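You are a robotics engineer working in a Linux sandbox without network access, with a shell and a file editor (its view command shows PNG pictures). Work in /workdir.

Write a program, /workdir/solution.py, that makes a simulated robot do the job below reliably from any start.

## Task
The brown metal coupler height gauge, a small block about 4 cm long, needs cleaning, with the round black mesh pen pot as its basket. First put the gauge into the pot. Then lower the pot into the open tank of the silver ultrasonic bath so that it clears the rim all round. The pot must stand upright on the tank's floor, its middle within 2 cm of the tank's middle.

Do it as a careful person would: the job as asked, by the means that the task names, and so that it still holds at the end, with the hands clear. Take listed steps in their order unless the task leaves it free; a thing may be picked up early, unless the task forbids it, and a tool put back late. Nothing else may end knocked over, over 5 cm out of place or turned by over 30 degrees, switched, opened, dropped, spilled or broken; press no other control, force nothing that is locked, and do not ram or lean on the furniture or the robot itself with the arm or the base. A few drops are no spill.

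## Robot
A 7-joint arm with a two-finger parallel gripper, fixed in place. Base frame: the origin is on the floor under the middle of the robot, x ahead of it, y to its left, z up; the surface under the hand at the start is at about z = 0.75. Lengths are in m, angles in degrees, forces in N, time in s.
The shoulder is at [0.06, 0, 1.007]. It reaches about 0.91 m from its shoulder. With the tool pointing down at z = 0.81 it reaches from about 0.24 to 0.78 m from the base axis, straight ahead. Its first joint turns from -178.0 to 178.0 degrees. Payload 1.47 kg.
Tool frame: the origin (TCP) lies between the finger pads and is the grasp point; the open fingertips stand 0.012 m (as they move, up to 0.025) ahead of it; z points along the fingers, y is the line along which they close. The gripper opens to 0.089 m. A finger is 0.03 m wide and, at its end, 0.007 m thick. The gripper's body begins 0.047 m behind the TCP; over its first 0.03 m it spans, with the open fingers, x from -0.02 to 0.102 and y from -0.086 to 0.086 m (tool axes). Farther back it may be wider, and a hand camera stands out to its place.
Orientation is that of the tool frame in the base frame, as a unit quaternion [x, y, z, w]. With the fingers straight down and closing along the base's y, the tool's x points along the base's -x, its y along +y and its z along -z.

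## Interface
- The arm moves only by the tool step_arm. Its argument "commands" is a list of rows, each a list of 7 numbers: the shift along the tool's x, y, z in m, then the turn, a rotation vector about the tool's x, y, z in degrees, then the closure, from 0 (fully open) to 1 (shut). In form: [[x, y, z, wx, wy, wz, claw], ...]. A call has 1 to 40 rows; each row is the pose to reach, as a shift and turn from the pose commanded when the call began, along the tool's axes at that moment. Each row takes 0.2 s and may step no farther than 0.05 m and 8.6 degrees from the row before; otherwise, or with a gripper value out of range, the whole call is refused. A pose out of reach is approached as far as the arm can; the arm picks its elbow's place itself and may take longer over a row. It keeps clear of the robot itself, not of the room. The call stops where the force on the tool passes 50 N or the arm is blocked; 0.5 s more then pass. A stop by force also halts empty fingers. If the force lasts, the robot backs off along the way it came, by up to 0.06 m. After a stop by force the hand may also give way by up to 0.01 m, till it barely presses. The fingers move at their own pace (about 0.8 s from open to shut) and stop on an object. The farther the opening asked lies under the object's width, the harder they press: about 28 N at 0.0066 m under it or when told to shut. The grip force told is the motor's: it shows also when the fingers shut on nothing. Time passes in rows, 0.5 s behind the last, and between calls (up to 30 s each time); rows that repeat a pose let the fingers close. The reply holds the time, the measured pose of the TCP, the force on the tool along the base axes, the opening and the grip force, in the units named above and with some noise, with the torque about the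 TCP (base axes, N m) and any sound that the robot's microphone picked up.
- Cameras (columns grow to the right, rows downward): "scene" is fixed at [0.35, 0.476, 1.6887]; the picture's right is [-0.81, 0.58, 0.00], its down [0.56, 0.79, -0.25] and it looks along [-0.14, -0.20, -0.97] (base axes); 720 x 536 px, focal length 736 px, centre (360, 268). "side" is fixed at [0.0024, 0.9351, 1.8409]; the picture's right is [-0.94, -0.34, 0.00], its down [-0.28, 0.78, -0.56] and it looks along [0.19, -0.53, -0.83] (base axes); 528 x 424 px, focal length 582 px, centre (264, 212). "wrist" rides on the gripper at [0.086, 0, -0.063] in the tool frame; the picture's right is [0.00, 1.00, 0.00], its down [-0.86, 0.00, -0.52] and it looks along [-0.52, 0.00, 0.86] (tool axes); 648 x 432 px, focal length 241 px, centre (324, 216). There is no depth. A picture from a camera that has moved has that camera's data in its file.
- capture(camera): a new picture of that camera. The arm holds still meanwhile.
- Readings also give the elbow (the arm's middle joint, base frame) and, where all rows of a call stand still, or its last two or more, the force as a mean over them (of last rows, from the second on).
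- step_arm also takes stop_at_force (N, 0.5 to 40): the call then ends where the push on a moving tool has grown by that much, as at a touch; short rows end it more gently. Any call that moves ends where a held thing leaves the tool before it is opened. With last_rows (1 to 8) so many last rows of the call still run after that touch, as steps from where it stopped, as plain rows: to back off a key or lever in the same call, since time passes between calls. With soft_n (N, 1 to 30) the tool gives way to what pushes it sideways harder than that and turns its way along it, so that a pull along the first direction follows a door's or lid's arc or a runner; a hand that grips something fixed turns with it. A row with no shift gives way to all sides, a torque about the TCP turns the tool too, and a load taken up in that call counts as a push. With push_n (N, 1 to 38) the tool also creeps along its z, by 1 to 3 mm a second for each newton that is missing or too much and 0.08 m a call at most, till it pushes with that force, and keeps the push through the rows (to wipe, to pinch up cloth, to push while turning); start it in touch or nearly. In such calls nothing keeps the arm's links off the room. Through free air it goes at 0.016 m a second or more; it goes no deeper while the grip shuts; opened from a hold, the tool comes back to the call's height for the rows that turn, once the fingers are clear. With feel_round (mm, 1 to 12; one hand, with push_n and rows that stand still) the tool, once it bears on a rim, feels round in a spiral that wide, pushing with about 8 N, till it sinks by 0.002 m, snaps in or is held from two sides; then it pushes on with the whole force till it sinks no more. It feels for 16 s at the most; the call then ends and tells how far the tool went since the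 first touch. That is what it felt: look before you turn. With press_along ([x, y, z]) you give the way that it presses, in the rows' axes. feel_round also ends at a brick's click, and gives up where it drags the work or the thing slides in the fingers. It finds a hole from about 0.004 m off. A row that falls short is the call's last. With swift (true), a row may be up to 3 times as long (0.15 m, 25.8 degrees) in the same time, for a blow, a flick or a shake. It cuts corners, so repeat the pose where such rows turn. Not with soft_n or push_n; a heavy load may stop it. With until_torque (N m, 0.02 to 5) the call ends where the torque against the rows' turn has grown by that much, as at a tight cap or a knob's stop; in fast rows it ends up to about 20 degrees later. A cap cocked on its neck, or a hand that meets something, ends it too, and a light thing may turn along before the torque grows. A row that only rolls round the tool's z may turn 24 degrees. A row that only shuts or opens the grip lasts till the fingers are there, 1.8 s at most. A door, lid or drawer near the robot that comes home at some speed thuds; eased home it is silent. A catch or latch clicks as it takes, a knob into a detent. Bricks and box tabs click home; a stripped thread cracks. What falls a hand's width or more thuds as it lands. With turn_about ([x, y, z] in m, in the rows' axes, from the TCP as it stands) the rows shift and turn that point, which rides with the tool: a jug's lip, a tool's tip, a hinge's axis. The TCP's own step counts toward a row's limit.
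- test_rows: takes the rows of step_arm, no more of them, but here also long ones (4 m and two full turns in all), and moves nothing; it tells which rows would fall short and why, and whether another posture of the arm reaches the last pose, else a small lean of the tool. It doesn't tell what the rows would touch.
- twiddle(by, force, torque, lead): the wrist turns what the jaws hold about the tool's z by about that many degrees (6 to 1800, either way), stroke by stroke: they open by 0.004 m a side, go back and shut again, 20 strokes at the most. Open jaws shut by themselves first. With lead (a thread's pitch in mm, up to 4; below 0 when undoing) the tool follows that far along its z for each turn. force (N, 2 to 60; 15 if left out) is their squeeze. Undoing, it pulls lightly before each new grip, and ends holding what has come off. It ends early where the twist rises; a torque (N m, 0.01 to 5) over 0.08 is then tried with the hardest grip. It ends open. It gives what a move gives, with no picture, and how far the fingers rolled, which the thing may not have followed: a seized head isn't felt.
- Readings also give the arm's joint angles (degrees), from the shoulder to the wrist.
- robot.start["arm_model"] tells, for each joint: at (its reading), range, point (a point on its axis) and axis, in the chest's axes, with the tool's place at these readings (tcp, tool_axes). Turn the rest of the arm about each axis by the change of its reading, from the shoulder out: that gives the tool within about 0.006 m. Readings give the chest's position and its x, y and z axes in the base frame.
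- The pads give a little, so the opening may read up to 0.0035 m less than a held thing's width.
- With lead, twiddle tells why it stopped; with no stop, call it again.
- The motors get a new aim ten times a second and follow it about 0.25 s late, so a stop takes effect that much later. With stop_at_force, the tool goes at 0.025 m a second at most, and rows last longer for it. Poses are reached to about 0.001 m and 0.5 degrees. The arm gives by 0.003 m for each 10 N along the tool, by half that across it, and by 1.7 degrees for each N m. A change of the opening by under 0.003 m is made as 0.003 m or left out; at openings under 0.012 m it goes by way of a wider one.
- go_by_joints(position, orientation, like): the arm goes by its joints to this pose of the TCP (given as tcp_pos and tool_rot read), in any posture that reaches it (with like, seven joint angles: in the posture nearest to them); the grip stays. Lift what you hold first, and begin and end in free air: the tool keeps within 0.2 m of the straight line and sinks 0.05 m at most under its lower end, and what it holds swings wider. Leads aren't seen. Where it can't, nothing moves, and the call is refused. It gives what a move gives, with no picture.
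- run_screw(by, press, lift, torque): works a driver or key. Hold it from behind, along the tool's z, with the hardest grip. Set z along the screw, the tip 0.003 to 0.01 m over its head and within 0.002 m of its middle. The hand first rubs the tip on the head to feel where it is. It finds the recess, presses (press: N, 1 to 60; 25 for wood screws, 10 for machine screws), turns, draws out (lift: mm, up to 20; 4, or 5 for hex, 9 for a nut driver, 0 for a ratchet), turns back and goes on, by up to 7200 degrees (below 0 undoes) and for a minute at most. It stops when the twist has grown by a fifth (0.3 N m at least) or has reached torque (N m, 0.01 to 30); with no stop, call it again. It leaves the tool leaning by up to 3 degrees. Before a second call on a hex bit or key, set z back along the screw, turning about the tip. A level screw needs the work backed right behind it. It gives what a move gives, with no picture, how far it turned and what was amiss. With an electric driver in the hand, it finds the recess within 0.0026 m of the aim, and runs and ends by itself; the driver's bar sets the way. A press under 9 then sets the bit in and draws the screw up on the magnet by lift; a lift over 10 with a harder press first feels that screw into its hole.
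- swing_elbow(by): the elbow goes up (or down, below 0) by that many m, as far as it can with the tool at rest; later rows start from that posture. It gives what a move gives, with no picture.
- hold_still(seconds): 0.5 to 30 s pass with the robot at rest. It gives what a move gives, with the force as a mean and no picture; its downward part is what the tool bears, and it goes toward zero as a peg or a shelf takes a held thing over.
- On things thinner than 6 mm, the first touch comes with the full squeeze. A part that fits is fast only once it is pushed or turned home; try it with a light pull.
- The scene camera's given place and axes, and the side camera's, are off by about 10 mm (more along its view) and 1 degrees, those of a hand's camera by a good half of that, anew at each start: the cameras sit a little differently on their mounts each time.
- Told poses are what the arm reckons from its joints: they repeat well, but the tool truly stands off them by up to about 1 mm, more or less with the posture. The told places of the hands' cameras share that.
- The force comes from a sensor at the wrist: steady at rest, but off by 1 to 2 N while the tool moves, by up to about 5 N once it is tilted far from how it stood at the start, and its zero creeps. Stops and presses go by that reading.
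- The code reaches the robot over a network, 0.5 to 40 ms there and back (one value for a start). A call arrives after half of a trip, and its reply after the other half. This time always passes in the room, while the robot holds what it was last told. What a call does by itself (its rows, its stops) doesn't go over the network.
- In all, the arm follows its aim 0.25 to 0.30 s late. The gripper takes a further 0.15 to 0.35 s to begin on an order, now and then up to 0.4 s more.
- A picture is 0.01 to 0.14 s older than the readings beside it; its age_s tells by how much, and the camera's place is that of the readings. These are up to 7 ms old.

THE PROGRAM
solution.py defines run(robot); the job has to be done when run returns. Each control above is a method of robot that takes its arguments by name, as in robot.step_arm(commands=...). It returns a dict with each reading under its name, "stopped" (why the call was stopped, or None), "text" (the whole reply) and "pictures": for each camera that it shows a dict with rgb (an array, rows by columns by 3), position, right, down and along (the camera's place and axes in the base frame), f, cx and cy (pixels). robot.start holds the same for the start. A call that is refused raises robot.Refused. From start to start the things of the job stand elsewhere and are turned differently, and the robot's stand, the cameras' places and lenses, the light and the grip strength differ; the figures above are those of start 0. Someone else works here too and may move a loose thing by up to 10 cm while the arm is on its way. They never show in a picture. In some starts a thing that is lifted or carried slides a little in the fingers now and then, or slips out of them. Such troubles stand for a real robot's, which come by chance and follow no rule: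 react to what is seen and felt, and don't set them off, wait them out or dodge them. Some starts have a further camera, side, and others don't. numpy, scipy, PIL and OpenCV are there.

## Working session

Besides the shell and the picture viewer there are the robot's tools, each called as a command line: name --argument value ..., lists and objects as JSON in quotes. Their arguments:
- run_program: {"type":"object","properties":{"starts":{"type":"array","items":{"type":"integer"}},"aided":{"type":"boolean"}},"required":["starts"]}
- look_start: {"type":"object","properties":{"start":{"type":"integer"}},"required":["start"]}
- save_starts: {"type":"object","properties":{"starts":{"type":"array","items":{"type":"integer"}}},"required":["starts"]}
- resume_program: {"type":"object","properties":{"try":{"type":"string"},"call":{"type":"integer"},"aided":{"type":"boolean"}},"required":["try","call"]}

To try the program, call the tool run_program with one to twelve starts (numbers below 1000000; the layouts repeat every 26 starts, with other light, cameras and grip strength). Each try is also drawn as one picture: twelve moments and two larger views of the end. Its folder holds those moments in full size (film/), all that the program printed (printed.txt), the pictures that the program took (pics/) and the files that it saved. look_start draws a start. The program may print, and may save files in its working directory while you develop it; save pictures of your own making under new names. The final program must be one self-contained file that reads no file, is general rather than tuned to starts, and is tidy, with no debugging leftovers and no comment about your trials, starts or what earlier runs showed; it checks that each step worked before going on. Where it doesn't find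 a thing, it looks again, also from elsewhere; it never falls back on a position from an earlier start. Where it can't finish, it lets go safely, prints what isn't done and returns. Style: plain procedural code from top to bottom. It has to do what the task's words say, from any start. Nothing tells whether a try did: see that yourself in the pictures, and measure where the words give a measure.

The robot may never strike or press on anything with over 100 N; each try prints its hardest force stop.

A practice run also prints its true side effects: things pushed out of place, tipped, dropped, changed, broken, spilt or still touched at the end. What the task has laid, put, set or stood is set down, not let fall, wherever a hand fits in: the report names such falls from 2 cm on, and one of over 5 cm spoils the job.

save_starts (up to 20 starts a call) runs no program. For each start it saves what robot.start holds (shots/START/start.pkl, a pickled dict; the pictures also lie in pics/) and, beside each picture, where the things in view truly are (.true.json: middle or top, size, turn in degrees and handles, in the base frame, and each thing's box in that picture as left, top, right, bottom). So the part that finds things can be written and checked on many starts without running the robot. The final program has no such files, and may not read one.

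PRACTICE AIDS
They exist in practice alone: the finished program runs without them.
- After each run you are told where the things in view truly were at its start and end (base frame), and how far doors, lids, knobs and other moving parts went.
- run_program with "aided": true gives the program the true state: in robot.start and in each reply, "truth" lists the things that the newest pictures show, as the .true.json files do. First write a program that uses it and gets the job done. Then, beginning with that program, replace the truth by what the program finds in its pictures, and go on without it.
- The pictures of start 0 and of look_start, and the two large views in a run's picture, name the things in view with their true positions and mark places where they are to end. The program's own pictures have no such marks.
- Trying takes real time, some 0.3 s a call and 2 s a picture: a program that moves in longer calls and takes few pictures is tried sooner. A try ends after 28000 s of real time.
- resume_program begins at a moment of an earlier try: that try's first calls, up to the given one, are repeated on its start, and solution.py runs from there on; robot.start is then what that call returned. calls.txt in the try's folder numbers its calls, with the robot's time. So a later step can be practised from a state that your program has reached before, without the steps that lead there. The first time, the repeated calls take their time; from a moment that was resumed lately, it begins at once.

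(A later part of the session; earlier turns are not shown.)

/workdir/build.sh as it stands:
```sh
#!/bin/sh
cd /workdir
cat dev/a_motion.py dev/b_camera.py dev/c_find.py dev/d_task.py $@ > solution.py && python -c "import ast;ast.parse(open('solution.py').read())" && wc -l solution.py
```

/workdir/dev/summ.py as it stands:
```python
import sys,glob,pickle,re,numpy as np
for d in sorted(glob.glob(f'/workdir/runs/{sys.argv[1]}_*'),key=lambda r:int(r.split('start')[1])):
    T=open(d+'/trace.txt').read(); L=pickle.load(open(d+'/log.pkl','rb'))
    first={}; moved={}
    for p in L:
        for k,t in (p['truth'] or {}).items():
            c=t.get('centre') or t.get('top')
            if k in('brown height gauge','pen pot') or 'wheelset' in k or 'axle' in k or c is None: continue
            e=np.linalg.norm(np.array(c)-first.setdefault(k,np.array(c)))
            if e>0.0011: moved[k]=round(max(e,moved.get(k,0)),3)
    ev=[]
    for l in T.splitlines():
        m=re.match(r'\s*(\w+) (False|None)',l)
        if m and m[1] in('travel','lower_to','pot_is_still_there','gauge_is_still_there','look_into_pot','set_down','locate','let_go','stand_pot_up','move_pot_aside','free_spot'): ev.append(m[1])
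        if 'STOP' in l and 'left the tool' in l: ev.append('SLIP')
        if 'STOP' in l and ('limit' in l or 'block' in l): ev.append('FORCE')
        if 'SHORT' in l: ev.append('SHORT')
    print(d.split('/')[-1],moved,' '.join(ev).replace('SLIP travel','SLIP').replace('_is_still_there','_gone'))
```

run_program --starts '[92,93,94,95,96,97,98,99,100,101]' --aided true

```text
start 92: the program ran to its end; ended at 153 s after 73 calls; force stops 0; side effects: none; picture: runs/053_start92/film.png
truly, at the start (base frame, m): brown height gauge middle [0.265, 0.559, 0.756], turned 114.0 degrees; pen pot middle [0.253, 0.376, 0.799], turned -168.0 degrees; bath top [0.447, 0.465, 0.81], turned -90.0 degrees
truly, at the end (base frame, m): brown height gauge middle [0.454, 0.478, 0.82], turned 62.0 degrees; pen pot middle [0.446, 0.465, 0.859], turned -168.0 degrees; bath top [0.447, 0.465, 0.81], turned -90.0 degrees; ultrasonic bath middle [0.447, 0.465, 0.84], turned -90.0 degrees; ultrasonic bath timer knob middle [0.351, 0.431, 0.782], turned to 0.0 degrees (shut 0.0, open 270.0); ultrasonic bath plug middle [0.627, 0.59, 0.86], turned -90.0 degrees; wash bottle middle [0.479, 0.655, 0.855], turned 180.0 degrees; ultrasonic bath cord middle [0.589, 0.584, 0.774]; flat wagon middle [0.16, 0.42, 0.772], turned -90.0 degrees; goods van middle [0.16, 0.57, 0.787], turned -90.0 degrees; throttle cord middle [0.425, 0.741, 0.761]
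truly, parts that move: ultrasonic bath timer knob turns from 0 (shut) to 270 (open) degrees: 0 at the start, 0 to 0 on the way, 0 at the end; ultrasonic bath power button slides from 0 (shut) to 2 (open) mm: -0 at the start, -0 to -0 on the way, -0 at the end; label printer power button slides from 0 (shut) to 2 (open) mm: -0 at the start, -0 to -0 on the way, -0 at the end; throttle power key slides from 0 (shut) to 2 (open) mm: -0 at the start, -0 to -0 on the way, -0 at the end; direction slider slides from 0 (shut) to 18 (open) mm: 18 at the start, 18 to 18 on the way, 18 at the end; goods van axle turns from 0 (shut) to 360 (open) degrees: -0 at the start, -0 to -0 on the way, -0 at the end; flat wagon axle turns from 0 (shut) to 360 (open) degrees: -0 at the start, -0 to -0 on the way, -0 at the end; open wagon axle turns from 0 (shut) to 360 (open) degrees: -0 at the start, -0 to -0 on the way, -0 at the end
Done: the gauge is in the pot, and the pot stands in the middle of the tank.

start 93: the program ran to its end; ended at 106 s after 50 calls; force stops 0; side effects: none; picture: runs/053_start93/film.png
truly, at the start (base frame, m): brown height gauge middle [0.327, 0.584, 0.756], turned -5.0 degrees; pen pot middle [0.247, 0.463, 0.799], turned 113.0 degrees; bath top [0.447, 0.465, 0.81], turned -90.0 degrees; ultrasonic bath power button middle [0.357, 0.37, 0.776], slid to -0.0 (shut 0.0, open 0.002); ultrasonic bath timer knob middle [0.351, 0.431, 0.782], turned to 0.0 degrees (shut 0.0, open 270.0); ultrasonic bath middle [0.447, 0.465, 0.84], turned -90.0 degrees
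truly, at the end (base frame, m): brown height gauge middle [0.431, 0.466, 0.82], turned -13.0 degrees; pen pot middle [0.446, 0.465, 0.859], turned 112.0 degrees; bath top [0.447, 0.465, 0.81], turned -90.0 degrees; ultrasonic bath middle [0.447, 0.465, 0.84], turned -90.0 degrees; ultrasonic bath timer knob middle [0.351, 0.431, 0.782], turned to 0.0 degrees (shut 0.0, open 270.0); ultrasonic bath power button middle [0.357, 0.37, 0.776], slid to -0.0 (shut 0.0, open 0.002); ultrasonic bath plug middle [0.627, 0.59, 0.86], turned -90.0 degrees; wash bottle middle [0.479, 0.655, 0.855], turned 180.0 degrees; ultrasonic bath cord middle [0.589, 0.584, 0.774]; throttle plug middle [0.627, 0.7, 0.86], turned -90.0 degrees; flat wagon middle [0.16, 0.42, 0.772], turned -90.0 degrees; goods van middle [0.16, 0.57, 0.787], turned -90.0 degrees; throttle cord middle [0.425, 0.741, 0.761]
truly, parts that move: ultrasonic bath power button slides from 0 (shut) to 2 (open) mm: -0 at the start, -0 to -0 on the way, -0 at the end; ultrasonic bath timer knob turns from 0 (shut) to 270 (open) degrees: 0 at the start, 0 to 0 on the way, 0 at the end; label printer power button slides from 0 (shut) to 2 (open) mm: -0 at the start, -0 to -0 on the way, -0 at the end; throttle power key slides from 0 (shut) to 2 (open) mm: -0 at the start, -0 to -0 on the way, -0 at the end; direction slider slides from 0 (shut) to 18 (open) mm: 18 at the start, 18 to 18 on the way, 18 at the end
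Done: the gauge is in the pot, and the pot stands in the middle of the tank.

start 94: the program ran to its end; ended at 104 s after 50 calls; force stops 0; side effects: none; picture: runs/053_start94/film.png
truly, at the start (base frame, m): brown height gauge middle [0.32, 0.696, 0.756], turned 162.0 degrees; pen pot middle [0.273, 0.44, 0.799], turned -73.0 degrees; bath top [0.464, 0.496, 0.81], turned -100.0 degrees; ultrasonic bath middle [0.464, 0.496, 0.84], turned -100.0 degrees; ultrasonic bath timer knob middle [0.363, 0.479, 0.782], turned to 0.0 degrees (shut 0.0, open 270.0); flat wagon middle [0.16, 0.47, 0.772], turned -90.0 degrees
truly, at the end (base frame, m): brown height gauge middle [0.463, 0.494, 0.82], turned 169.0 degrees; pen pot middle [0.463, 0.495, 0.859], turned -73.0 degrees; bath top [0.464, 0.496, 0.81], turned -100.0 degrees; ultrasonic bath middle [0.464, 0.496, 0.84], turned -100.0 degrees; ultrasonic bath timer knob middle [0.363, 0.479, 0.782], turned to 0.0 degrees (shut 0.0, open 270.0); ultrasonic bath plug middle [0.627, 0.64, 0.86], turned -90.0 degrees; ultrasonic bath cord middle [0.605, 0.618, 0.774]; wash bottle middle [0.479, 0.705, 0.855], turned 180.0 degrees; throttle plug middle [0.627, 0.75, 0.86], turned -90.0 degrees; flat wagon middle [0.16, 0.47, 0.772], turned -90.0 degrees; goods van middle [0.16, 0.62, 0.787], turned -90.0 degrees; throttle cord middle [0.425, 0.791, 0.761]
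truly, parts that move: ultrasonic bath timer knob turns from 0 (shut) to 270 (open) degrees: 0 at the start, 0 to 0 on the way, 0 at the end; ultrasonic bath power button slides from 0 (shut) to 2 (open) mm: -0 at the start, -0 to -0 on the way, -0 at the end; throttle power key slides from 0 (shut) to 2 (open) mm: -0 at the start, -0 to -0 on the way, -0 at the end; label printer power button slides from 0 (shut) to 2 (open) mm: -0 at the start, -0 to -0 on the way, -0 at the end; direction slider slides from 0 (shut) to 18 (open) mm: 18 at the start, 18 to 18 on the way, 18 at the end; speed knob turns from 0 (shut) to 270 (open) degrees: 0 at the start, 0 to 0 on the way, 0 at the end
Done: the gauge is in the pot, and the pot stands in the middle of the tank.

start 95: the program ran to its end; ended at 112 s after 50 calls; force stops 0; side effects: none; picture: runs/053_start95/film.png
truly, at the start (base frame, m): brown height gauge middle [0.207, 0.583, 0.756], turned -7.0 degrees; pen pot middle [0.237, 0.501, 0.799], turned -155.0 degrees; bath top [0.397, 0.465, 0.81], turned -90.0 degrees; ultrasonic bath power button middle [0.307, 0.37, 0.776], slid to -0.0 (shut 0.0, open 0.002); ultrasonic bath middle [0.397, 0.465, 0.84], turned -90.0 degrees; ultrasonic bath timer knob middle [0.301, 0.431, 0.782], turned to 0.0 degrees (shut 0.0, open 270.0)
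truly, at the end (base frame, m): brown height gauge middle [0.412, 0.465, 0.82], turned -180.0 degrees; pen pot middle [0.396, 0.465, 0.859], turned -155.0 degrees; bath top [0.397, 0.465, 0.81], turned -90.0 degrees; ultrasonic bath middle [0.397, 0.465, 0.84], turned -90.0 degrees; ultrasonic bath timer knob middle [0.301, 0.431, 0.782], turned to 0.0 degrees (shut 0.0, open 270.0); ultrasonic bath plug middle [0.577, 0.59, 0.86], turned -90.0 degrees; wash bottle middle [0.429, 0.655, 0.855], turned 180.0 degrees; ultrasonic bath cord middle [0.539, 0.584, 0.774]; throttle plug middle [0.577, 0.7, 0.86], turned -90.0 degrees; flat wagon middle [0.11, 0.42, 0.772], turned -90.0 degrees; goods van middle [0.11, 0.57, 0.787], turned -90.0 degrees; throttle cord middle [0.375, 0.741, 0.761]
truly, parts that move: ultrasonic bath power button slides from 0 (shut) to 2 (open) mm: -0 at the start, -0 to -0 on the way, -0 at the end; ultrasonic bath timer knob turns from 0 (shut) to 270 (open) degrees: 0 at the start, 0 to 0 on the way, 0 at the end; label printer power button slides from 0 (shut) to 2 (open) mm: -0 at the start, -0 to -0 on the way, -0 at the end; throttle power key slides from 0 (shut) to 2 (open) mm: -0 at the start, -0 to -0 on the way, -0 at the end; direction slider slides from 0 (shut) to 18 (open) mm: 18 at the start, 18 to 18 on the way, 18 at the end; speed knob turns from 0 (shut) to 270 (open) degrees: 0 at the start, 0 to 0 on the way, 0 at the end; flat wagon axle turns from 0 (shut) to 360 (open) degrees: -0 at the start, -0 to -0 on the way, -0 at the end
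Done: the gauge is in the pot, and the pot stands in the middle of the tank.

start 96: the program ran to its end; ended at 103 s after 50 calls; force stops 0; side effects: none; picture: runs/053_start96/film.png
truly, at the start (base frame, m): brown height gauge middle [0.221, 0.6, 0.756], turned 64.0 degrees; pen pot middle [0.245, 0.51, 0.799], turned 162.0 degrees; bath top [0.426, 0.421, 0.81], turned -93.0 degrees; goods van middle [0.11, 0.57, 0.787], turned -90.0 degrees; flat wagon middle [0.11, 0.42, 0.772], turned -90.0 degrees; wheelset middle [0.034, 0.465, 0.768], turned -59.0 degrees; wheelset middle [0.044, 0.524, 0.768], turned -102.0 degrees; wheelset middle [0.036, 0.542, 0.768], turned -86.0 degrees; open wagon middle [-0.04, 0.68, 0.785], turned -90.0 degrees; ultrasonic bath timer knob middle [0.328, 0.393, 0.782], turned to 0.0 degrees (shut 0.0, open 270.0); direction slider middle [0.051, 0.76, 0.815], slid to 0.018 (shut 0.0, open 0.018); throttle power key middle [0.091, 0.77, 0.81], slid to -0.0 (shut 0.0, open 0.002); ultrasonic bath power button middle [0.33, 0.332, 0.776], slid to -0.0 (shut 0.0, open 0.002)
truly, at the end (base frame, m): brown height gauge middle [0.428, 0.425, 0.82], turned 67.0 degrees; pen pot middle [0.426, 0.42, 0.859], turned 162.0 degrees; bath top [0.426, 0.421, 0.81], turned -93.0 degrees; ultrasonic bath middle [0.426, 0.421, 0.84], turned -93.0 degrees; ultrasonic bath timer knob middle [0.328, 0.393, 0.782], turned to 0.0 degrees (shut 0.0, open 270.0); ultrasonic bath power button middle [0.33, 0.332, 0.776], slid to -0.0 (shut 0.0, open 0.002); ultrasonic bath plug middle [0.577, 0.59, 0.86], turned -90.0 degrees; ultrasonic bath cord middle [0.556, 0.559, 0.774]; wash bottle middle [0.429, 0.655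, 0.855], turned 180.0 degrees; throttle plug middle [0.577, 0.7, 0.86], turned -90.0 degrees; flat wagon middle [0.11, 0.42, 0.772], turned -90.0 degrees
truly, parts that move: ultrasonic bath timer knob turns from 0 (shut) to 270 (open) degrees: 0 at the start, 0 to 0 on the way, 0 at the end; direction slider slides from 0 (shut) to 18 (open) mm: 18 at the start, 18 to 18 on the way, 18 at the end; throttle power key slides from 0 (shut) to 2 (open) mm: -0 at the start, -0 to -0 on the way, -0 at the end; ultrasonic bath power button slides from 0 (shut) to 2 (open) mm: -0 at the start, -0 to -0 on the way, -0 at the end; label printer power button slides from 0 (shut) to 2 (open) mm: -0 at the start, -0 to -0 on the way, -0 at the end; open wagon axle turns from 0 (shut) to 360 (open) degrees: -0 at the start, -0 to -0 on the way, -0 at the end; goods van axle turns from 0 (shut) to 360 (open) degrees: -0 at the start, -0 to -0 on the way, -0 at the end
Done: the gauge is in the pot, and the pot stands in the middle of the tank.

start 97: the program ran to its end; ended at 101 s after 49 calls; force stops 0; side effects: none; picture: runs/053_start97/film.png
truly, at the start (base frame, m): brown height gauge middle [0.242, 0.583, 0.756], turned 88.0 degrees; pen pot middle [0.202, 0.498, 0.799], turned 113.0 degrees; bath top [0.397, 0.465, 0.81], turned -90.0 degrees; ultrasonic bath middle [0.397, 0.465, 0.84], turned -90.0 degrees; ultrasonic bath power button middle [0.307, 0.37, 0.776], slid to -0.0 (shut 0.0, open 0.002); ultrasonic bath timer knob middle [0.301, 0.431, 0.782], turned to 0.0 degrees (shut 0.0, open 270.0); flat wagon middle [0.11, 0.42, 0.772], turned -90.0 degrees
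truly, at the end (base frame, m): brown height gauge middle [0.401, 0.464, 0.82], turned 105.0 degrees; pen pot middle [0.397, 0.466, 0.859], turned 113.0 degrees; bath top [0.397, 0.465, 0.81], turned -90.0 degrees; ultrasonic bath middle [0.397, 0.465, 0.84], turned -90.0 degrees; ultrasonic bath timer knob middle [0.301, 0.431, 0.782], turned to 0.0 degrees (shut 0.0, open 270.0); ultrasonic bath power button middle [0.307, 0.37, 0.776], slid to -0.0 (shut 0.0, open 0.002); ultrasonic bath plug middle [0.577, 0.59, 0.86], turned -90.0 degrees; wash bottle middle [0.429, 0.655, 0.855], turned 180.0 degrees; ultrasonic bath cord middle [0.539, 0.584, 0.774]; flat wagon middle [0.11, 0.42, 0.772], turned -90.0 degrees; goods van middle [0.11, 0.57, 0.787], turned -90.0 degrees; throttle cord middle [0.375, 0.741, 0.761]
truly, parts that move: ultrasonic bath power button slides from 0 (shut) to 2 (open) mm: -0 at the start, -0 to -0 on the way, -0 at the end; ultrasonic bath timer knob turns from 0 (shut) to 270 (open) degrees: 0 at the start, 0 to 0 on the way, 0 at the end; label printer power button slides from 0 (shut) to 2 (open) mm: -0 at the start, -0 to -0 on the way, -0 at the end; throttle power key slides from 0 (shut) to 2 (open) mm: -0 at the start, -0 to -0 on the way, -0 at the end; direction slider slides from 0 (shut) to 18 (open) mm: 18 at the start, 18 to 18 on the way, 18 at the end; goods van axle turns from 0 (shut) to 360 (open) degrees: -0 at the start, -0 to -0 on the way, -0 at the end; flat wagon axle turns from 0 (shut) to 360 (open) degrees: -0 at the start, -0 to -0 on the way, -0 at the end
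Done: the gauge is in the pot, and the pot stands in the middle of the tank.

start 98: the program ran to its end; ended at 106 s after 50 calls; force stops 0; side effects: none; picture: runs/053_start98/film.png
truly, at the start (base frame, m): brown height gauge middle [0.244, 0.649, 0.756], turned 27.0 degrees; pen pot middle [0.266, 0.455, 0.799], turned 122.0 degrees; bath top [0.447, 0.465, 0.81], turned -90.0 degrees; ultrasonic bath power button middle [0.357, 0.37, 0.776], slid to -0.0 (shut 0.0, open 0.002)
truly, at the end (base frame, m): brown height gauge middle [0.447, 0.463, 0.82], turned 59.0 degrees; pen pot middle [0.447, 0.465, 0.859], turned 122.0 degrees; bath top [0.447, 0.465, 0.81], turned -90.0 degrees; ultrasonic bath middle [0.447, 0.465, 0.84], turned -90.0 degrees; ultrasonic bath timer knob middle [0.351, 0.431, 0.782], turned to 0.0 degrees (shut 0.0, open 270.0); ultrasonic bath plug middle [0.627, 0.59, 0.86], turned -90.0 degrees; wash bottle middle [0.479, 0.655, 0.855], turned 180.0 degrees; ultrasonic bath cord middle [0.589, 0.584, 0.774]; throttle plug middle [0.627, 0.7, 0.86], turned -90.0 degrees; flat wagon middle [0.16, 0.42, 0.772], turned -90.0 degrees; goods van middle [0.16, 0.57, 0.787], turned -90.0 degrees; throttle cord middle [0.425, 0.741, 0.761]
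truly, parts that move: ultrasonic bath power button slides from 0 (shut) to 2 (open) mm: -0 at the start, -0 to -0 on the way, -0 at the end; ultrasonic bath timer knob turns from 0 (shut) to 270 (open) degrees: 0 at the start, 0 to 0 on the way, 0 at the end; label printer power button slides from 0 (shut) to 2 (open) mm: -0 at the start, -0 to -0 on the way, -0 at the end; throttle power key slides from 0 (shut) to 2 (open) mm: -0 at the start, -0 to -0 on the way, -0 at the end; direction slider slides from 0 (shut) to 18 (open) mm: 18 at the start, 18 to 18 on the way, 18 at the end; speed knob turns from 0 (shut) to 270 (open) degrees: 0 at the start, 0 to 0 on the way, 0 at the end; goods van axle turns from 0 (shut) to 360 (open) degrees: -0 at the start, -0 to -0 on the way, -0 at the end; flat wagon axle turns from 0 (shut) to 360 (open) degrees: -0 at the start, -0 to -0 on the way, -0 at the end
Done: the gauge is in the pot, and the pot stands in the middle of the tank.

start 99: the program ran to its end; ended at 149 s after 73 calls; force stops 0; side effects: none; picture: runs/053_start99/film.png
truly, at the start (base frame, m): brown height gauge middle [0.3, 0.693, 0.756], turned -169.0 degrees; pen pot middle [0.326, 0.423, 0.799], turned 170.0 degrees; bath top [0.497, 0.515, 0.81], turned -90.0 degrees; ultrasonic bath timer knob middle [0.401, 0.481, 0.782], turned to 0.0 degrees (shut 0.0, open 270.0); ultrasonic bath middle [0.497, 0.515, 0.84], turned -90.0 degrees; flat wagon middle [0.21, 0.47, 0.772], turned -90.0 degrees
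truly, at the end (base frame, m): brown height gauge middle [0.48, 0.522, 0.82], turned -142.0 degrees; pen pot middle [0.497, 0.514, 0.859], turned 145.0 degrees; bath top [0.497, 0.515, 0.81], turned -90.0 degrees; ultrasonic bath middle [0.497, 0.515, 0.84], turned -90.0 degrees; ultrasonic bath timer knob middle [0.401, 0.481, 0.782], turned to 0.0 degrees (shut 0.0, open 270.0); ultrasonic bath plug middle [0.677, 0.64, 0.86], turned -90.0 degrees; wash bottle middle [0.529, 0.705, 0.855], turned 180.0 degrees; ultrasonic bath cord middle [0.639, 0.634, 0.774]; throttle plug middle [0.677, 0.75, 0.86], turned -90.0 degrees; flat wagon middle [0.21, 0.47, 0.772], turned -90.0 degrees; goods van middle [0.21, 0.62, 0.787], turned -90.0 degrees; throttle cord middle [0.475, 0.791, 0.761]
truly, parts that move: ultrasonic bath timer knob turns from 0 (shut) to 270 (open) degrees: 0 at the start, 0 to 0 on the way, 0 at the end; ultrasonic bath power button slides from 0 (shut) to 2 (open) mm: -0 at the start, -0 to -0 on the way, -0 at the end; throttle power key slides from 0 (shut) to 2 (open) mm: -0 at the start, -0 to -0 on the way, -0 at the end; direction slider slides from 0 (shut) to 18 (open) mm: 18 at the start, 18 to 18 on the way, 18 at the end; label printer power button slides from 0 (shut) to 2 (open) mm: -0 at the start, -0 to -0 on the way, -0 at the end; speed knob turns from 0 (shut) to 270 (open) degrees: 0 at the start, 0 to 0 on the way, 0 at the end; flat wagon axle turns from 0 (shut) to 360 (open) degrees: -0 at the start, -0 to -0 on the way, -0 at the end; flat wagon axle turns from 0 (shut) to 360 (open) degrees: -0 at the start, -0 to -0 on the way, -0 at the end
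slip at [0.326, 0.425, 0.894, -109.95, -0.291, 0.216] ['put_gauge_in_pot']
slip at [0.324, 0.425, 0.945, 0.573, 0.343, 0.116] ['lower_pot_into_tank']
Done: the gauge is in the pot, and the pot stands in the middle of the tank.

start 100: the program ran to its end; ended at 105 s after 49 calls; force stops 0; side effects: none; picture: runs/053_start100/film.png
truly, at the start (base frame, m): brown height gauge middle [0.373, 0.657, 0.756], turned 64.0 degrees; pen pot middle [0.284, 0.553, 0.799], turned -147.0 degrees; bath top [0.472, 0.417, 0.81], turned -84.0 degrees; flat wagon middle [0.16, 0.42, 0.772], turned -90.0 degrees; ultrasonic bath timer knob middle [0.38, 0.373, 0.782], turned to 0.0 degrees (shut 0.0, open 270.0); ultrasonic bath power button middle [0.393, 0.313, 0.776], slid to -0.0 (shut 0.0, open 0.002); wheelset middle [0.084, 0.465, 0.768], turned -59.0 degrees; ultrasonic bath middle [0.472, 0.417, 0.84], turned -84.0 degrees; goods van middle [0.16, 0.57, 0.787], turned -90.0 degrees; wheelset middle [0.094, 0.524, 0.768], turned -102.0 degrees; wheelset middle [0.086, 0.542, 0.768], turned -86.0 degrees
truly, at the end (base frame, m): brown height gauge middle [0.465, 0.406, 0.82], turned 39.0 degrees; pen pot middle [0.472, 0.417, 0.859], turned -147.0 degrees; bath top [0.472, 0.417, 0.81], turned -84.0 degrees; ultrasonic bath middle [0.472, 0.417, 0.84], turned -84.0 degrees; ultrasonic bath timer knob middle [0.38, 0.373, 0.782], turned to 0.0 degrees (shut 0.0, open 270.0); ultrasonic bath plug middle [0.627, 0.59, 0.86], turned -90.0 degrees; ultrasonic bath cord middle [0.593, 0.565, 0.774]; wash bottle middle [0.479, 0.655, 0.855], turned 180.0 degrees; throttle plug middle [0.627, 0.7, 0.86], turned -90.0 degrees; flat wagon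 middle [0.16, 0.42, 0.772], turned -90.0 degrees; goods van middle [0.16, 0.57, 0.787], turned -90.0 degrees
truly, parts that move: ultrasonic bath timer knob turns from 0 (shut) to 270 (open) degrees: 0 at the start, 0 to 0 on the way, 0 at the end; ultrasonic bath power button slides from 0 (shut) to 2 (open) mm: -0 at the start, -0 to -0 on the way, -0 at the end; label printer power button slides from 0 (shut) to 2 (open) mm: -0 at the start, -0 to -0 on the way, -0 at the end; throttle power key slides from 0 (shut) to 2 (open) mm: -0 at the start, -0 to -0 on the way, -0 at the end; direction slider slides from 0 (shut) to 18 (open) mm: 18 at the start, 18 to 18 on the way, 18 at the end; speed knob turns from 0 (shut) to 270 (open) degrees: 0 at the start, 0 to 0 on the way, 0 at the end; open wagon axle turns from 0 (shut) to 360 (open) degrees: -0 at the start, -0 to -0 on the way, -0 at the end
Done: the gauge is in the pot, and the pot stands in the middle of the tank.

start 101: the program ran to its end; ended at 298 s after 135 calls; force stops 0; side effects: none; picture: runs/053_start101/film.png
truly, at the start (base frame, m): brown height gauge middle [0.319, 0.559, 0.756], turned -104.0 degrees; pen pot middle [0.25, 0.47, 0.799], turned 69.0 degrees; bath top [0.447, 0.465, 0.81], turned -90.0 degrees; flat wagon middle [0.16, 0.42, 0.772], turned -90.0 degrees; wheelset middle [0.084, 0.465, 0.768], turned -59.0 degrees; goods van middle [0.16, 0.57, 0.787], turned -90.0 degrees; wheelset middle [0.094, 0.524, 0.768], turned -102.0 degrees; wheelset middle [0.086, 0.542, 0.768], turned -86.0 degrees; ultrasonic bath timer knob middle [0.351, 0.431, 0.782], turned to 0.0 degrees (shut 0.0, open 270.0); open wagon middle [0.01, 0.68, 0.785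], turned -90.0 degrees; track rubber middle [-0.13, 0.46, 0.76], turned -75.0 degrees
truly, at the end (base frame, m): brown height gauge middle [0.432, 0.46, 0.82], turned 5.0 degrees; pen pot middle [0.446, 0.465, 0.859], turned 75.0 degrees; bath top [0.447, 0.465, 0.81], turned -90.0 degrees; ultrasonic bath middle [0.447, 0.465, 0.84], turned -90.0 degrees; ultrasonic bath timer knob middle [0.351, 0.431, 0.782], turned to 0.0 degrees (shut 0.0, open 270.0); ultrasonic bath plug middle [0.627, 0.59, 0.86], turned -90.0 degrees; wash bottle middle [0.479, 0.655, 0.855], turned 180.0 degrees; ultrasonic bath cord middle [0.589, 0.584, 0.774]; throttle plug middle [0.627, 0.7, 0.86], turned -90.0 degrees; flat wagon middle [0.16, 0.42, 0.772], turned -90.0 degrees; goods van middle [0.16, 0.57, 0.787], turned -90.0 degrees; throttle cord middle [0.425, 0.741, 0.761]
truly, parts that move: ultrasonic bath timer knob turns from 0 (shut) to 270 (open) degrees: 0 at the start, 0 to 0 on the way, 0 at the end; ultrasonic bath power button slides from 0 (shut) to 2 (open) mm: -0 at the start, -0 to -0 on the way, -0 at the end; label printer power button slides from 0 (shut) to 2 (open) mm: -0 at the start, -0 to -0 on the way, -0 at the end; throttle power key slides from 0 (shut) to 2 (open) mm: -0 at the start, -0 to -0 on the way, -0 at the end; direction slider slides from 0 (shut) to 18 (open) mm: 18 at the start, 18 to 18 on the way, 18 at the end; speed knob turns from 0 (shut) to 270 (open) degrees: 0 at the start, 0 to 0 on the way, 0 at the end
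slip at [0.308, 0.569, 0.777, -213.807, 45.833, -30.235] ['put_gauge_in_pot']
Done: the gauge is in the pot, and the pot stands in the middle of the tank.
```

```bash
cd /workdir; python dev/summ.py 053
```

```text
053_start92 {} gauge_gone
053_start93 {} 
053_start94 {} 
053_start95 {} 
053_start96 {} 
053_start97 {} 
053_start98 {} 
053_start99 {} SLIP SLIP
053_start100 {} 
053_start101 {} SLIP pot_gone
```

```bash
cd /workdir && ./build.sh && wc -l solution.py && md5sum solution.py && tail -n 80 runs/053_start101/trace.txt
```

```text
1075 solution.py
1075 solution.py
02475ada671baedcd1a35857744f2c5a  solution.py
    dragging_pose ([0.325, 0.547, 0.785, -90.0, 40.0, -0.0],0.012) | t103 [0.269, 0.441, 1.1, -170.016, 0.0, 0.0] 0.034 F 0.1 j [72, -7, 0, 54] 
    travel True | t121 [0.293, 0.547, 0.822, -89.914, 39.869, 0.03] 0.0 F 22.5 j [85, -8, -51, 26] 
    lower_to True | t124 [0.326, 0.546, 0.792, -89.828, 39.918, 0.143] 0.0 F 22.6 j [82, -9, -53, 26] 
   STOP stopped in row 4: the force on the tool changed by as much as was asked; the commanded pose now lies [0.326, 0.547, 0.784, -90.345, 40.353, -0.122] [-0.2, -0.9, 1.7]
  drag_gauge_out True | t131 [0.297, 0.547, 0.776, -90.345, 40.353, -0.122] 0.0 F 22.4 j [85, -9, -54, 31] 
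put_gauge_in_pot None | t131 [0.297, 0.547, 0.776, -90.345, 40.353, -0.122] 0.0 F 22.4 j [85, -9, -54, 31] 
  travel True | t135 [0.291, 0.348, 0.946, -90.0, -0.244, 14.873] 0.0 F 22.8 j [73, -19, 5, -40] 
      truth g [0.331, 0.543, 0.756] -50.0 0 p [0.29, 0.415, 0.799] 0
  find_pot [0.291, 0.415, 0.75] | t135 [0.291, 0.348, 0.946, -90.0, -0.244, 14.873] 0.0 F 22.8 j [73, -19, 5, -40] 
look_into_pot {..} | t135 [0.291, 0.348, 0.946, -90.0, -0.244, 14.873] 0.0 F 22.8 j [73, -19, 5, -40] 
pot_holds_gauge False | t135 [0.291, 0.348, 0.946, -90.0, -0.244, 14.873] 0.0 F 22.8 j [73, -19, 5, -40] 
  find_bath [0.446, 0.465, 0.0] | t158 [0.269, 0.441, 1.1, -169.559, 0.125, -0.104] 0.034 F 0.2 j [53, 12, -1, 55] 
  find_pot [0.291, 0.415, 0.75] | t158 [0.269, 0.441, 1.1, -169.559, 0.125, -0.104] 0.034 F 0.2 j [53, 12, -1, 55] 
  find_bottle [0.464, 0.654] | t158 [0.269, 0.441, 1.1, -169.559, 0.125, -0.104] 0.034 F 0.2 j [53, 12, -1, 55] 
  find_gauge [0.33, 0.545, -49.5] | t158 [0.269, 0.441, 1.1, -169.559, 0.125, -0.104] 0.034 F 0.2 j [53, 12, -1, 55] 
locate True | t158 [0.269, 0.441, 1.1, -169.559, 0.125, -0.104] 0.034 F 0.2 j [53, 12, -1, 55] 
  narrow_grip ([0.326, 0.544, 0.784, -33.5, 20.529, -1.596],-0.001) | t158 [0.269, 0.441, 1.1, -169.559, 0.125, -0.104] 0.034 F 0.2 j [53, 12, -1, 55] 
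  fetching_grip ([0.327, 0.545, 0.778, -1.5, 19.993, -0.524],0.007) | t158 [0.269, 0.441, 1.1, -169.559, 0.125, -0.104] 0.034 F 0.2 j [53, 12, -1, 55] 
    dragging_pose ([0.319, 0.546, 0.785, -96.0, 39.781, -4.181],0.017) | t158 [0.269, 0.441, 1.1, -169.559, 0.125, -0.104] 0.034 F 0.2 j [53, 12, -1, 55] 
    travel True | t176 [0.286, 0.55, 0.823, -95.944, 39.427, -4.116] 0.0 F 22.7 j [69, 13, -58, 33] 
    lower_to True | t179 [0.32, 0.546, 0.791, -95.953, 40.018, -4.067] 0.0 F 22.5 j [67, 11, -61, 34] 
   STOP stopped in row 4: the force on the tool changed by as much as was asked; the commanded pose now lies [0.319, 0.546, 0.784, -95.953, 40.018, -4.067] [0.0, -0.8, 1.5]
  drag_gauge_out True | t185 [0.29, 0.549, 0.776, -95.953, 40.018, -4.067] 0.0 F 23.2 j [70, 11, -61, 37] 
put_gauge_in_pot None | t185 [0.29, 0.549, 0.776, -95.953, 40.018, -4.067] 0.0 F 23.2 j [70, 11, -61, 37] 
  travel True | t190 [0.291, 0.348, 0.945, -90.327, 0.042, 14.793] 0.0 F 22.9 j [51, 2, 14, -46] 
      truth g [0.327, 0.542, 0.756] -51.0 0 p [0.29, 0.415, 0.799] 0
  find_pot [0.291, 0.414, 0.75] | t190 [0.291, 0.348, 0.945, -90.327, 0.042, 14.793] 0.0 F 22.9 j [51, 2, 14, -46] 
look_into_pot {..} | t190 [0.291, 0.348, 0.945, -90.327, 0.042, 14.793] 0.0 F 22.9 j [51, 2, 14, -46] 
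pot_holds_gauge False | t190 [0.291, 0.348, 0.945, -90.327, 0.042, 14.793] 0.0 F 22.9 j [51, 2, 14, -46] 
  find_bath [0.446, 0.464, 0.0] | t212 [0.27, 0.44, 1.1, -169.331, 0.093, 0.239] 0.034 F 0.1 j [70, -6, 0, 54] 
  find_pot [0.291, 0.416, 0.75] | t212 [0.27, 0.44, 1.1, -169.331, 0.093, 0.239] 0.034 F 0.1 j [70, -6, 0, 54] 
  find_bottle [0.464, 0.654] | t212 [0.27, 0.44, 1.1, -169.331, 0.093, 0.239] 0.034 F 0.1 j [70, -6, 0, 54] 
  find_gauge [0.326, 0.544, -52.5] | t212 [0.27, 0.44, 1.1, -169.331, 0.093, 0.239] 0.034 F 0.1 j [70, -6, 0, 54] 
locate True | t212 [0.27, 0.44, 1.1, -169.331, 0.093, 0.239] 0.034 F 0.1 j [70, -6, 0, 54] 
  narrow_grip ([0.321, 0.544, 0.784, -36.5, 20.418, -2.668],0.003) | t212 [0.27, 0.44, 1.1, -169.331, 0.093, 0.239] 0.034 F 0.1 j [70, -6, 0, 54] 
  fetching_grip ([0.323, 0.544, 0.778, 1.5, 19.993, 0.524],0.011) | t212 [0.27, 0.44, 1.1, -169.331, 0.093, 0.239] 0.034 F 0.1 j [70, -6, 0, 54] 
    travel True | t231 [0.317, 0.544, 0.887, 1.163, 20.03, 0.549] 0.052 F 0.2 j [70, 0, -25, -96] 
      truth g [0.327, 0.542, 0.756] -51.0 0 p [0.29, 0.415, 0.799] 0
    gauge_is_still_there True | t231 [0.317, 0.544, 0.887, 1.163, 20.03, 0.549] 0.052 F 0.2 j [70, 0, -25, -96] 
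    lower_to True | t236 [0.316, 0.544, 0.822, 1.745, 20.024, 0.766] 0.052 F 0.0 j [72, -3, -26, -93] 
      truth g [0.327, 0.542, 0.756] -51.0 0 p [0.29, 0.415, 0.799] 0
    gauge_is_still_there True | t236 [0.316, 0.544, 0.822, 1.745, 20.024, 0.766] 0.052 F 0.0 j [72, -3, -26, -93] 
      lower_to True | t239 [0.323, 0.544, 0.778, 1.863, 20.163, 0.328] 0.052 F 0.2 j [72, -4, -28, -91] 
      grip True | t242 [0.323, 0.545, 0.782, 1.629, 20.025, 0.745] 0.0108 F 9.5 j [72, -4, -28, -91] 
    close_on True | t242 [0.323, 0.545, 0.782, 1.629, 20.025, 0.745] 0.0108 F 9.5 j [72, -4, -28, -91] 
  take_gauge True | t242 [0.323, 0.545, 0.782, 1.629, 20.025, 0.745] 0.0108 F 9.5 j [72, -4, -28, -91] 
    release_pose ([0.291, 0.416, 0.824, 0.0, 0.0, 0.0],0.011) | t242 [0.323, 0.545, 0.782, 1.629, 20.025, 0.745] 0.0108 F 9.5 j [72, -4, -28, -91] 
    travel True | t249 [0.292, 0.415, 0.894, 0.229, -0.344, -0.001] 0.0108 F 9.9 j [58, 3, 0, -119] 
      truth g [0.292, 0.415, 0.867] 0.0 18 p [0.29, 0.415, 0.799] 0
      find_pot [0.29, 0.415, 0.75] | t249 [0.292, 0.415, 0.894, 0.229, -0.344, -0.001] 0.0108 F 9.9 j [58, 3, 0, -119] 
    pot_is_still_there True | t249 [0.292, 0.415, 0.894, 0.229, -0.344, -0.001] 0.0108 F 9.9 j [58, 3, 0, -119] 
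    lower_to True | t253 [0.29, 0.416, 0.824, -0.229, 0.0, 0.115] 0.0108 F 10.0 j [62, -1, 0, -119] 
  release_in_pot True | t256 [0.29, 0.416, 0.904, -0.229, 0.0, 0.115] 0.018 F 0.0 j [61, 0, 0, -119] 
put_gauge_in_pot None | t256 [0.29, 0.416, 0.904, -0.229, 0.0, 0.115] 0.018 F 0.0 j [61, 0, 0, -119] 
  travel True | t261 [0.309, 0.351, 0.945, -74.757, -3.775, 14.738] 0.018 F 0.2 j [52, -3, 16, -66] 
      truth g [0.276, 0.409, 0.76] 4.0 0 p [0.29, 0.415, 0.799] 0
  find_pot [0.291, 0.414, 0.75] | t261 [0.309, 0.351, 0.945, -74.757, -3.775, 14.738] 0.018 F 0.2 j [52, -3, 16, -66] 
look_into_pot {..} | t261 [0.309, 0.351, 0.945, -74.757, -3.775, 14.738] 0.018 F 0.2 j [52, -3, 16, -66] 
pot_holds_gauge True | t261 [0.309, 0.351, 0.945, -74.757, -3.775, 14.738] 0.018 F 0.2 j [52, -3, 16, -66] 
    pot_grip ([0.291, 0.414, 0.827, 0.0, 0.0, 0.0],0.011) | t261 [0.309, 0.351, 0.945, -74.757, -3.775, 14.738] 0.018 F 0.2 j [52, -3, 16, -66] 
    travel True | t270 [0.291, 0.414, 0.894, 0.0, -0.344, -0.115] 0.0888 F 0.1 j [60, 0, 0, -119] 
      truth g [0.276, 0.409, 0.76] 4.0 0 p [0.29, 0.415, 0.799] 0
      find_pot [0.293, 0.415, 0.75] | t270 [0.291, 0.414, 0.894, 0.0, -0.344, -0.115] 0.0888 F 0.1 j [60, 0, 0, -119] 
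    pot_is_still_there True | t270 [0.291, 0.414, 0.894, 0.0, -0.344, -0.115] 0.0888 F 0.1 j [60, 0, 0, -119] 
      lower_to True | t274 [0.292, 0.415, 0.827, 0.0, 0.229, -0.115] 0.0888 F 0.0 j [60, 1, -1, -119] 
      grip True | t277 [0.292, 0.415, 0.827, 0.0, 0.229, -0.115] 0.0772 F 11.7 j [60, 1, -1, -119] 
    close_on True | t277 [0.292, 0.415, 0.827, 0.0, 0.229, -0.115] 0.0772 F 11.7 j [60, 1, -1, -119] 
  take_pot ([0.292, 0.414, 0.827, 0.0, 0.0, 0.0],[..]) | t277 [0.292, 0.415, 0.827, 0.0, 0.229, -0.115] 0.0772 F 11.7 j [60, 1, -1, -119] 
  travel True | t284 [0.446, 0.465, 1.05, 0.0, -0.344, -0.229] 0.0772 F 11.6 j [54, -5, 3, -131] 
      truth g [0.431, 0.46, 0.975] 5.0 1 p [0.445, 0.465, 1.014] 1
  find_bath [0.448, 0.464, 0.0] | t284 [0.446, 0.465, 1.05, 0.0, -0.344, -0.229] 0.0772 F 11.6 j [54, -5, 3, -131] 
    travel True | t287 [0.448, 0.465, 0.927, 0.0, 0.115, 0.344] 0.0772 F 11.8 j [55, -7, 4, -132] 
   STOP stopped in row 10: the force on the tool changed by as much as was asked; the commanded pose now lie [0.447, 0.464, 0.895, 0.0, 0.115, 0.344] [0.6, 0.0, -1.3]
   STOP stopped in row 2: the force on the tool changed by as much as was asked; the commanded pose now lies [0.448, 0.465, 0.894, 0.0, 0.229, -0.115] [0.4, -0.5, -0.3]
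  set_down True | t294 [0.447, 0.464, 0.957, 0.0, 0.229, -0.115] 0.0888 F 0.0 j [54, -5, 2, -131] 
lower_pot_into_tank None | t294 [0.447, 0.464, 0.957, 0.0, 0.229, -0.115] 0.0888 F 0.0 j [54, -5, 2, -131] 
  travel True | t298 [0.466, 0.4, 1.005, -75.081, -4.057, 14.712] 0.0888 F 0.0 j [50, -12, 18, -73] 
      truth g [0.432, 0.46, 0.82] 5.0 0 p [0.446, 0.465, 0.859] 0
  find_pot [0.446, 0.464, 0.81] | t298 [0.466, 0.4, 1.005, -75.081, -4.057, 14.712] 0.0888 F 0.0 j [50, -12, 18, -73] 
look_into_pot {..} | t298 [0.466, 0.4, 1.005, -75.081, -4.057, 14.712] 0.0888 F 0.0 j [50, -12, 18, -73] 
```

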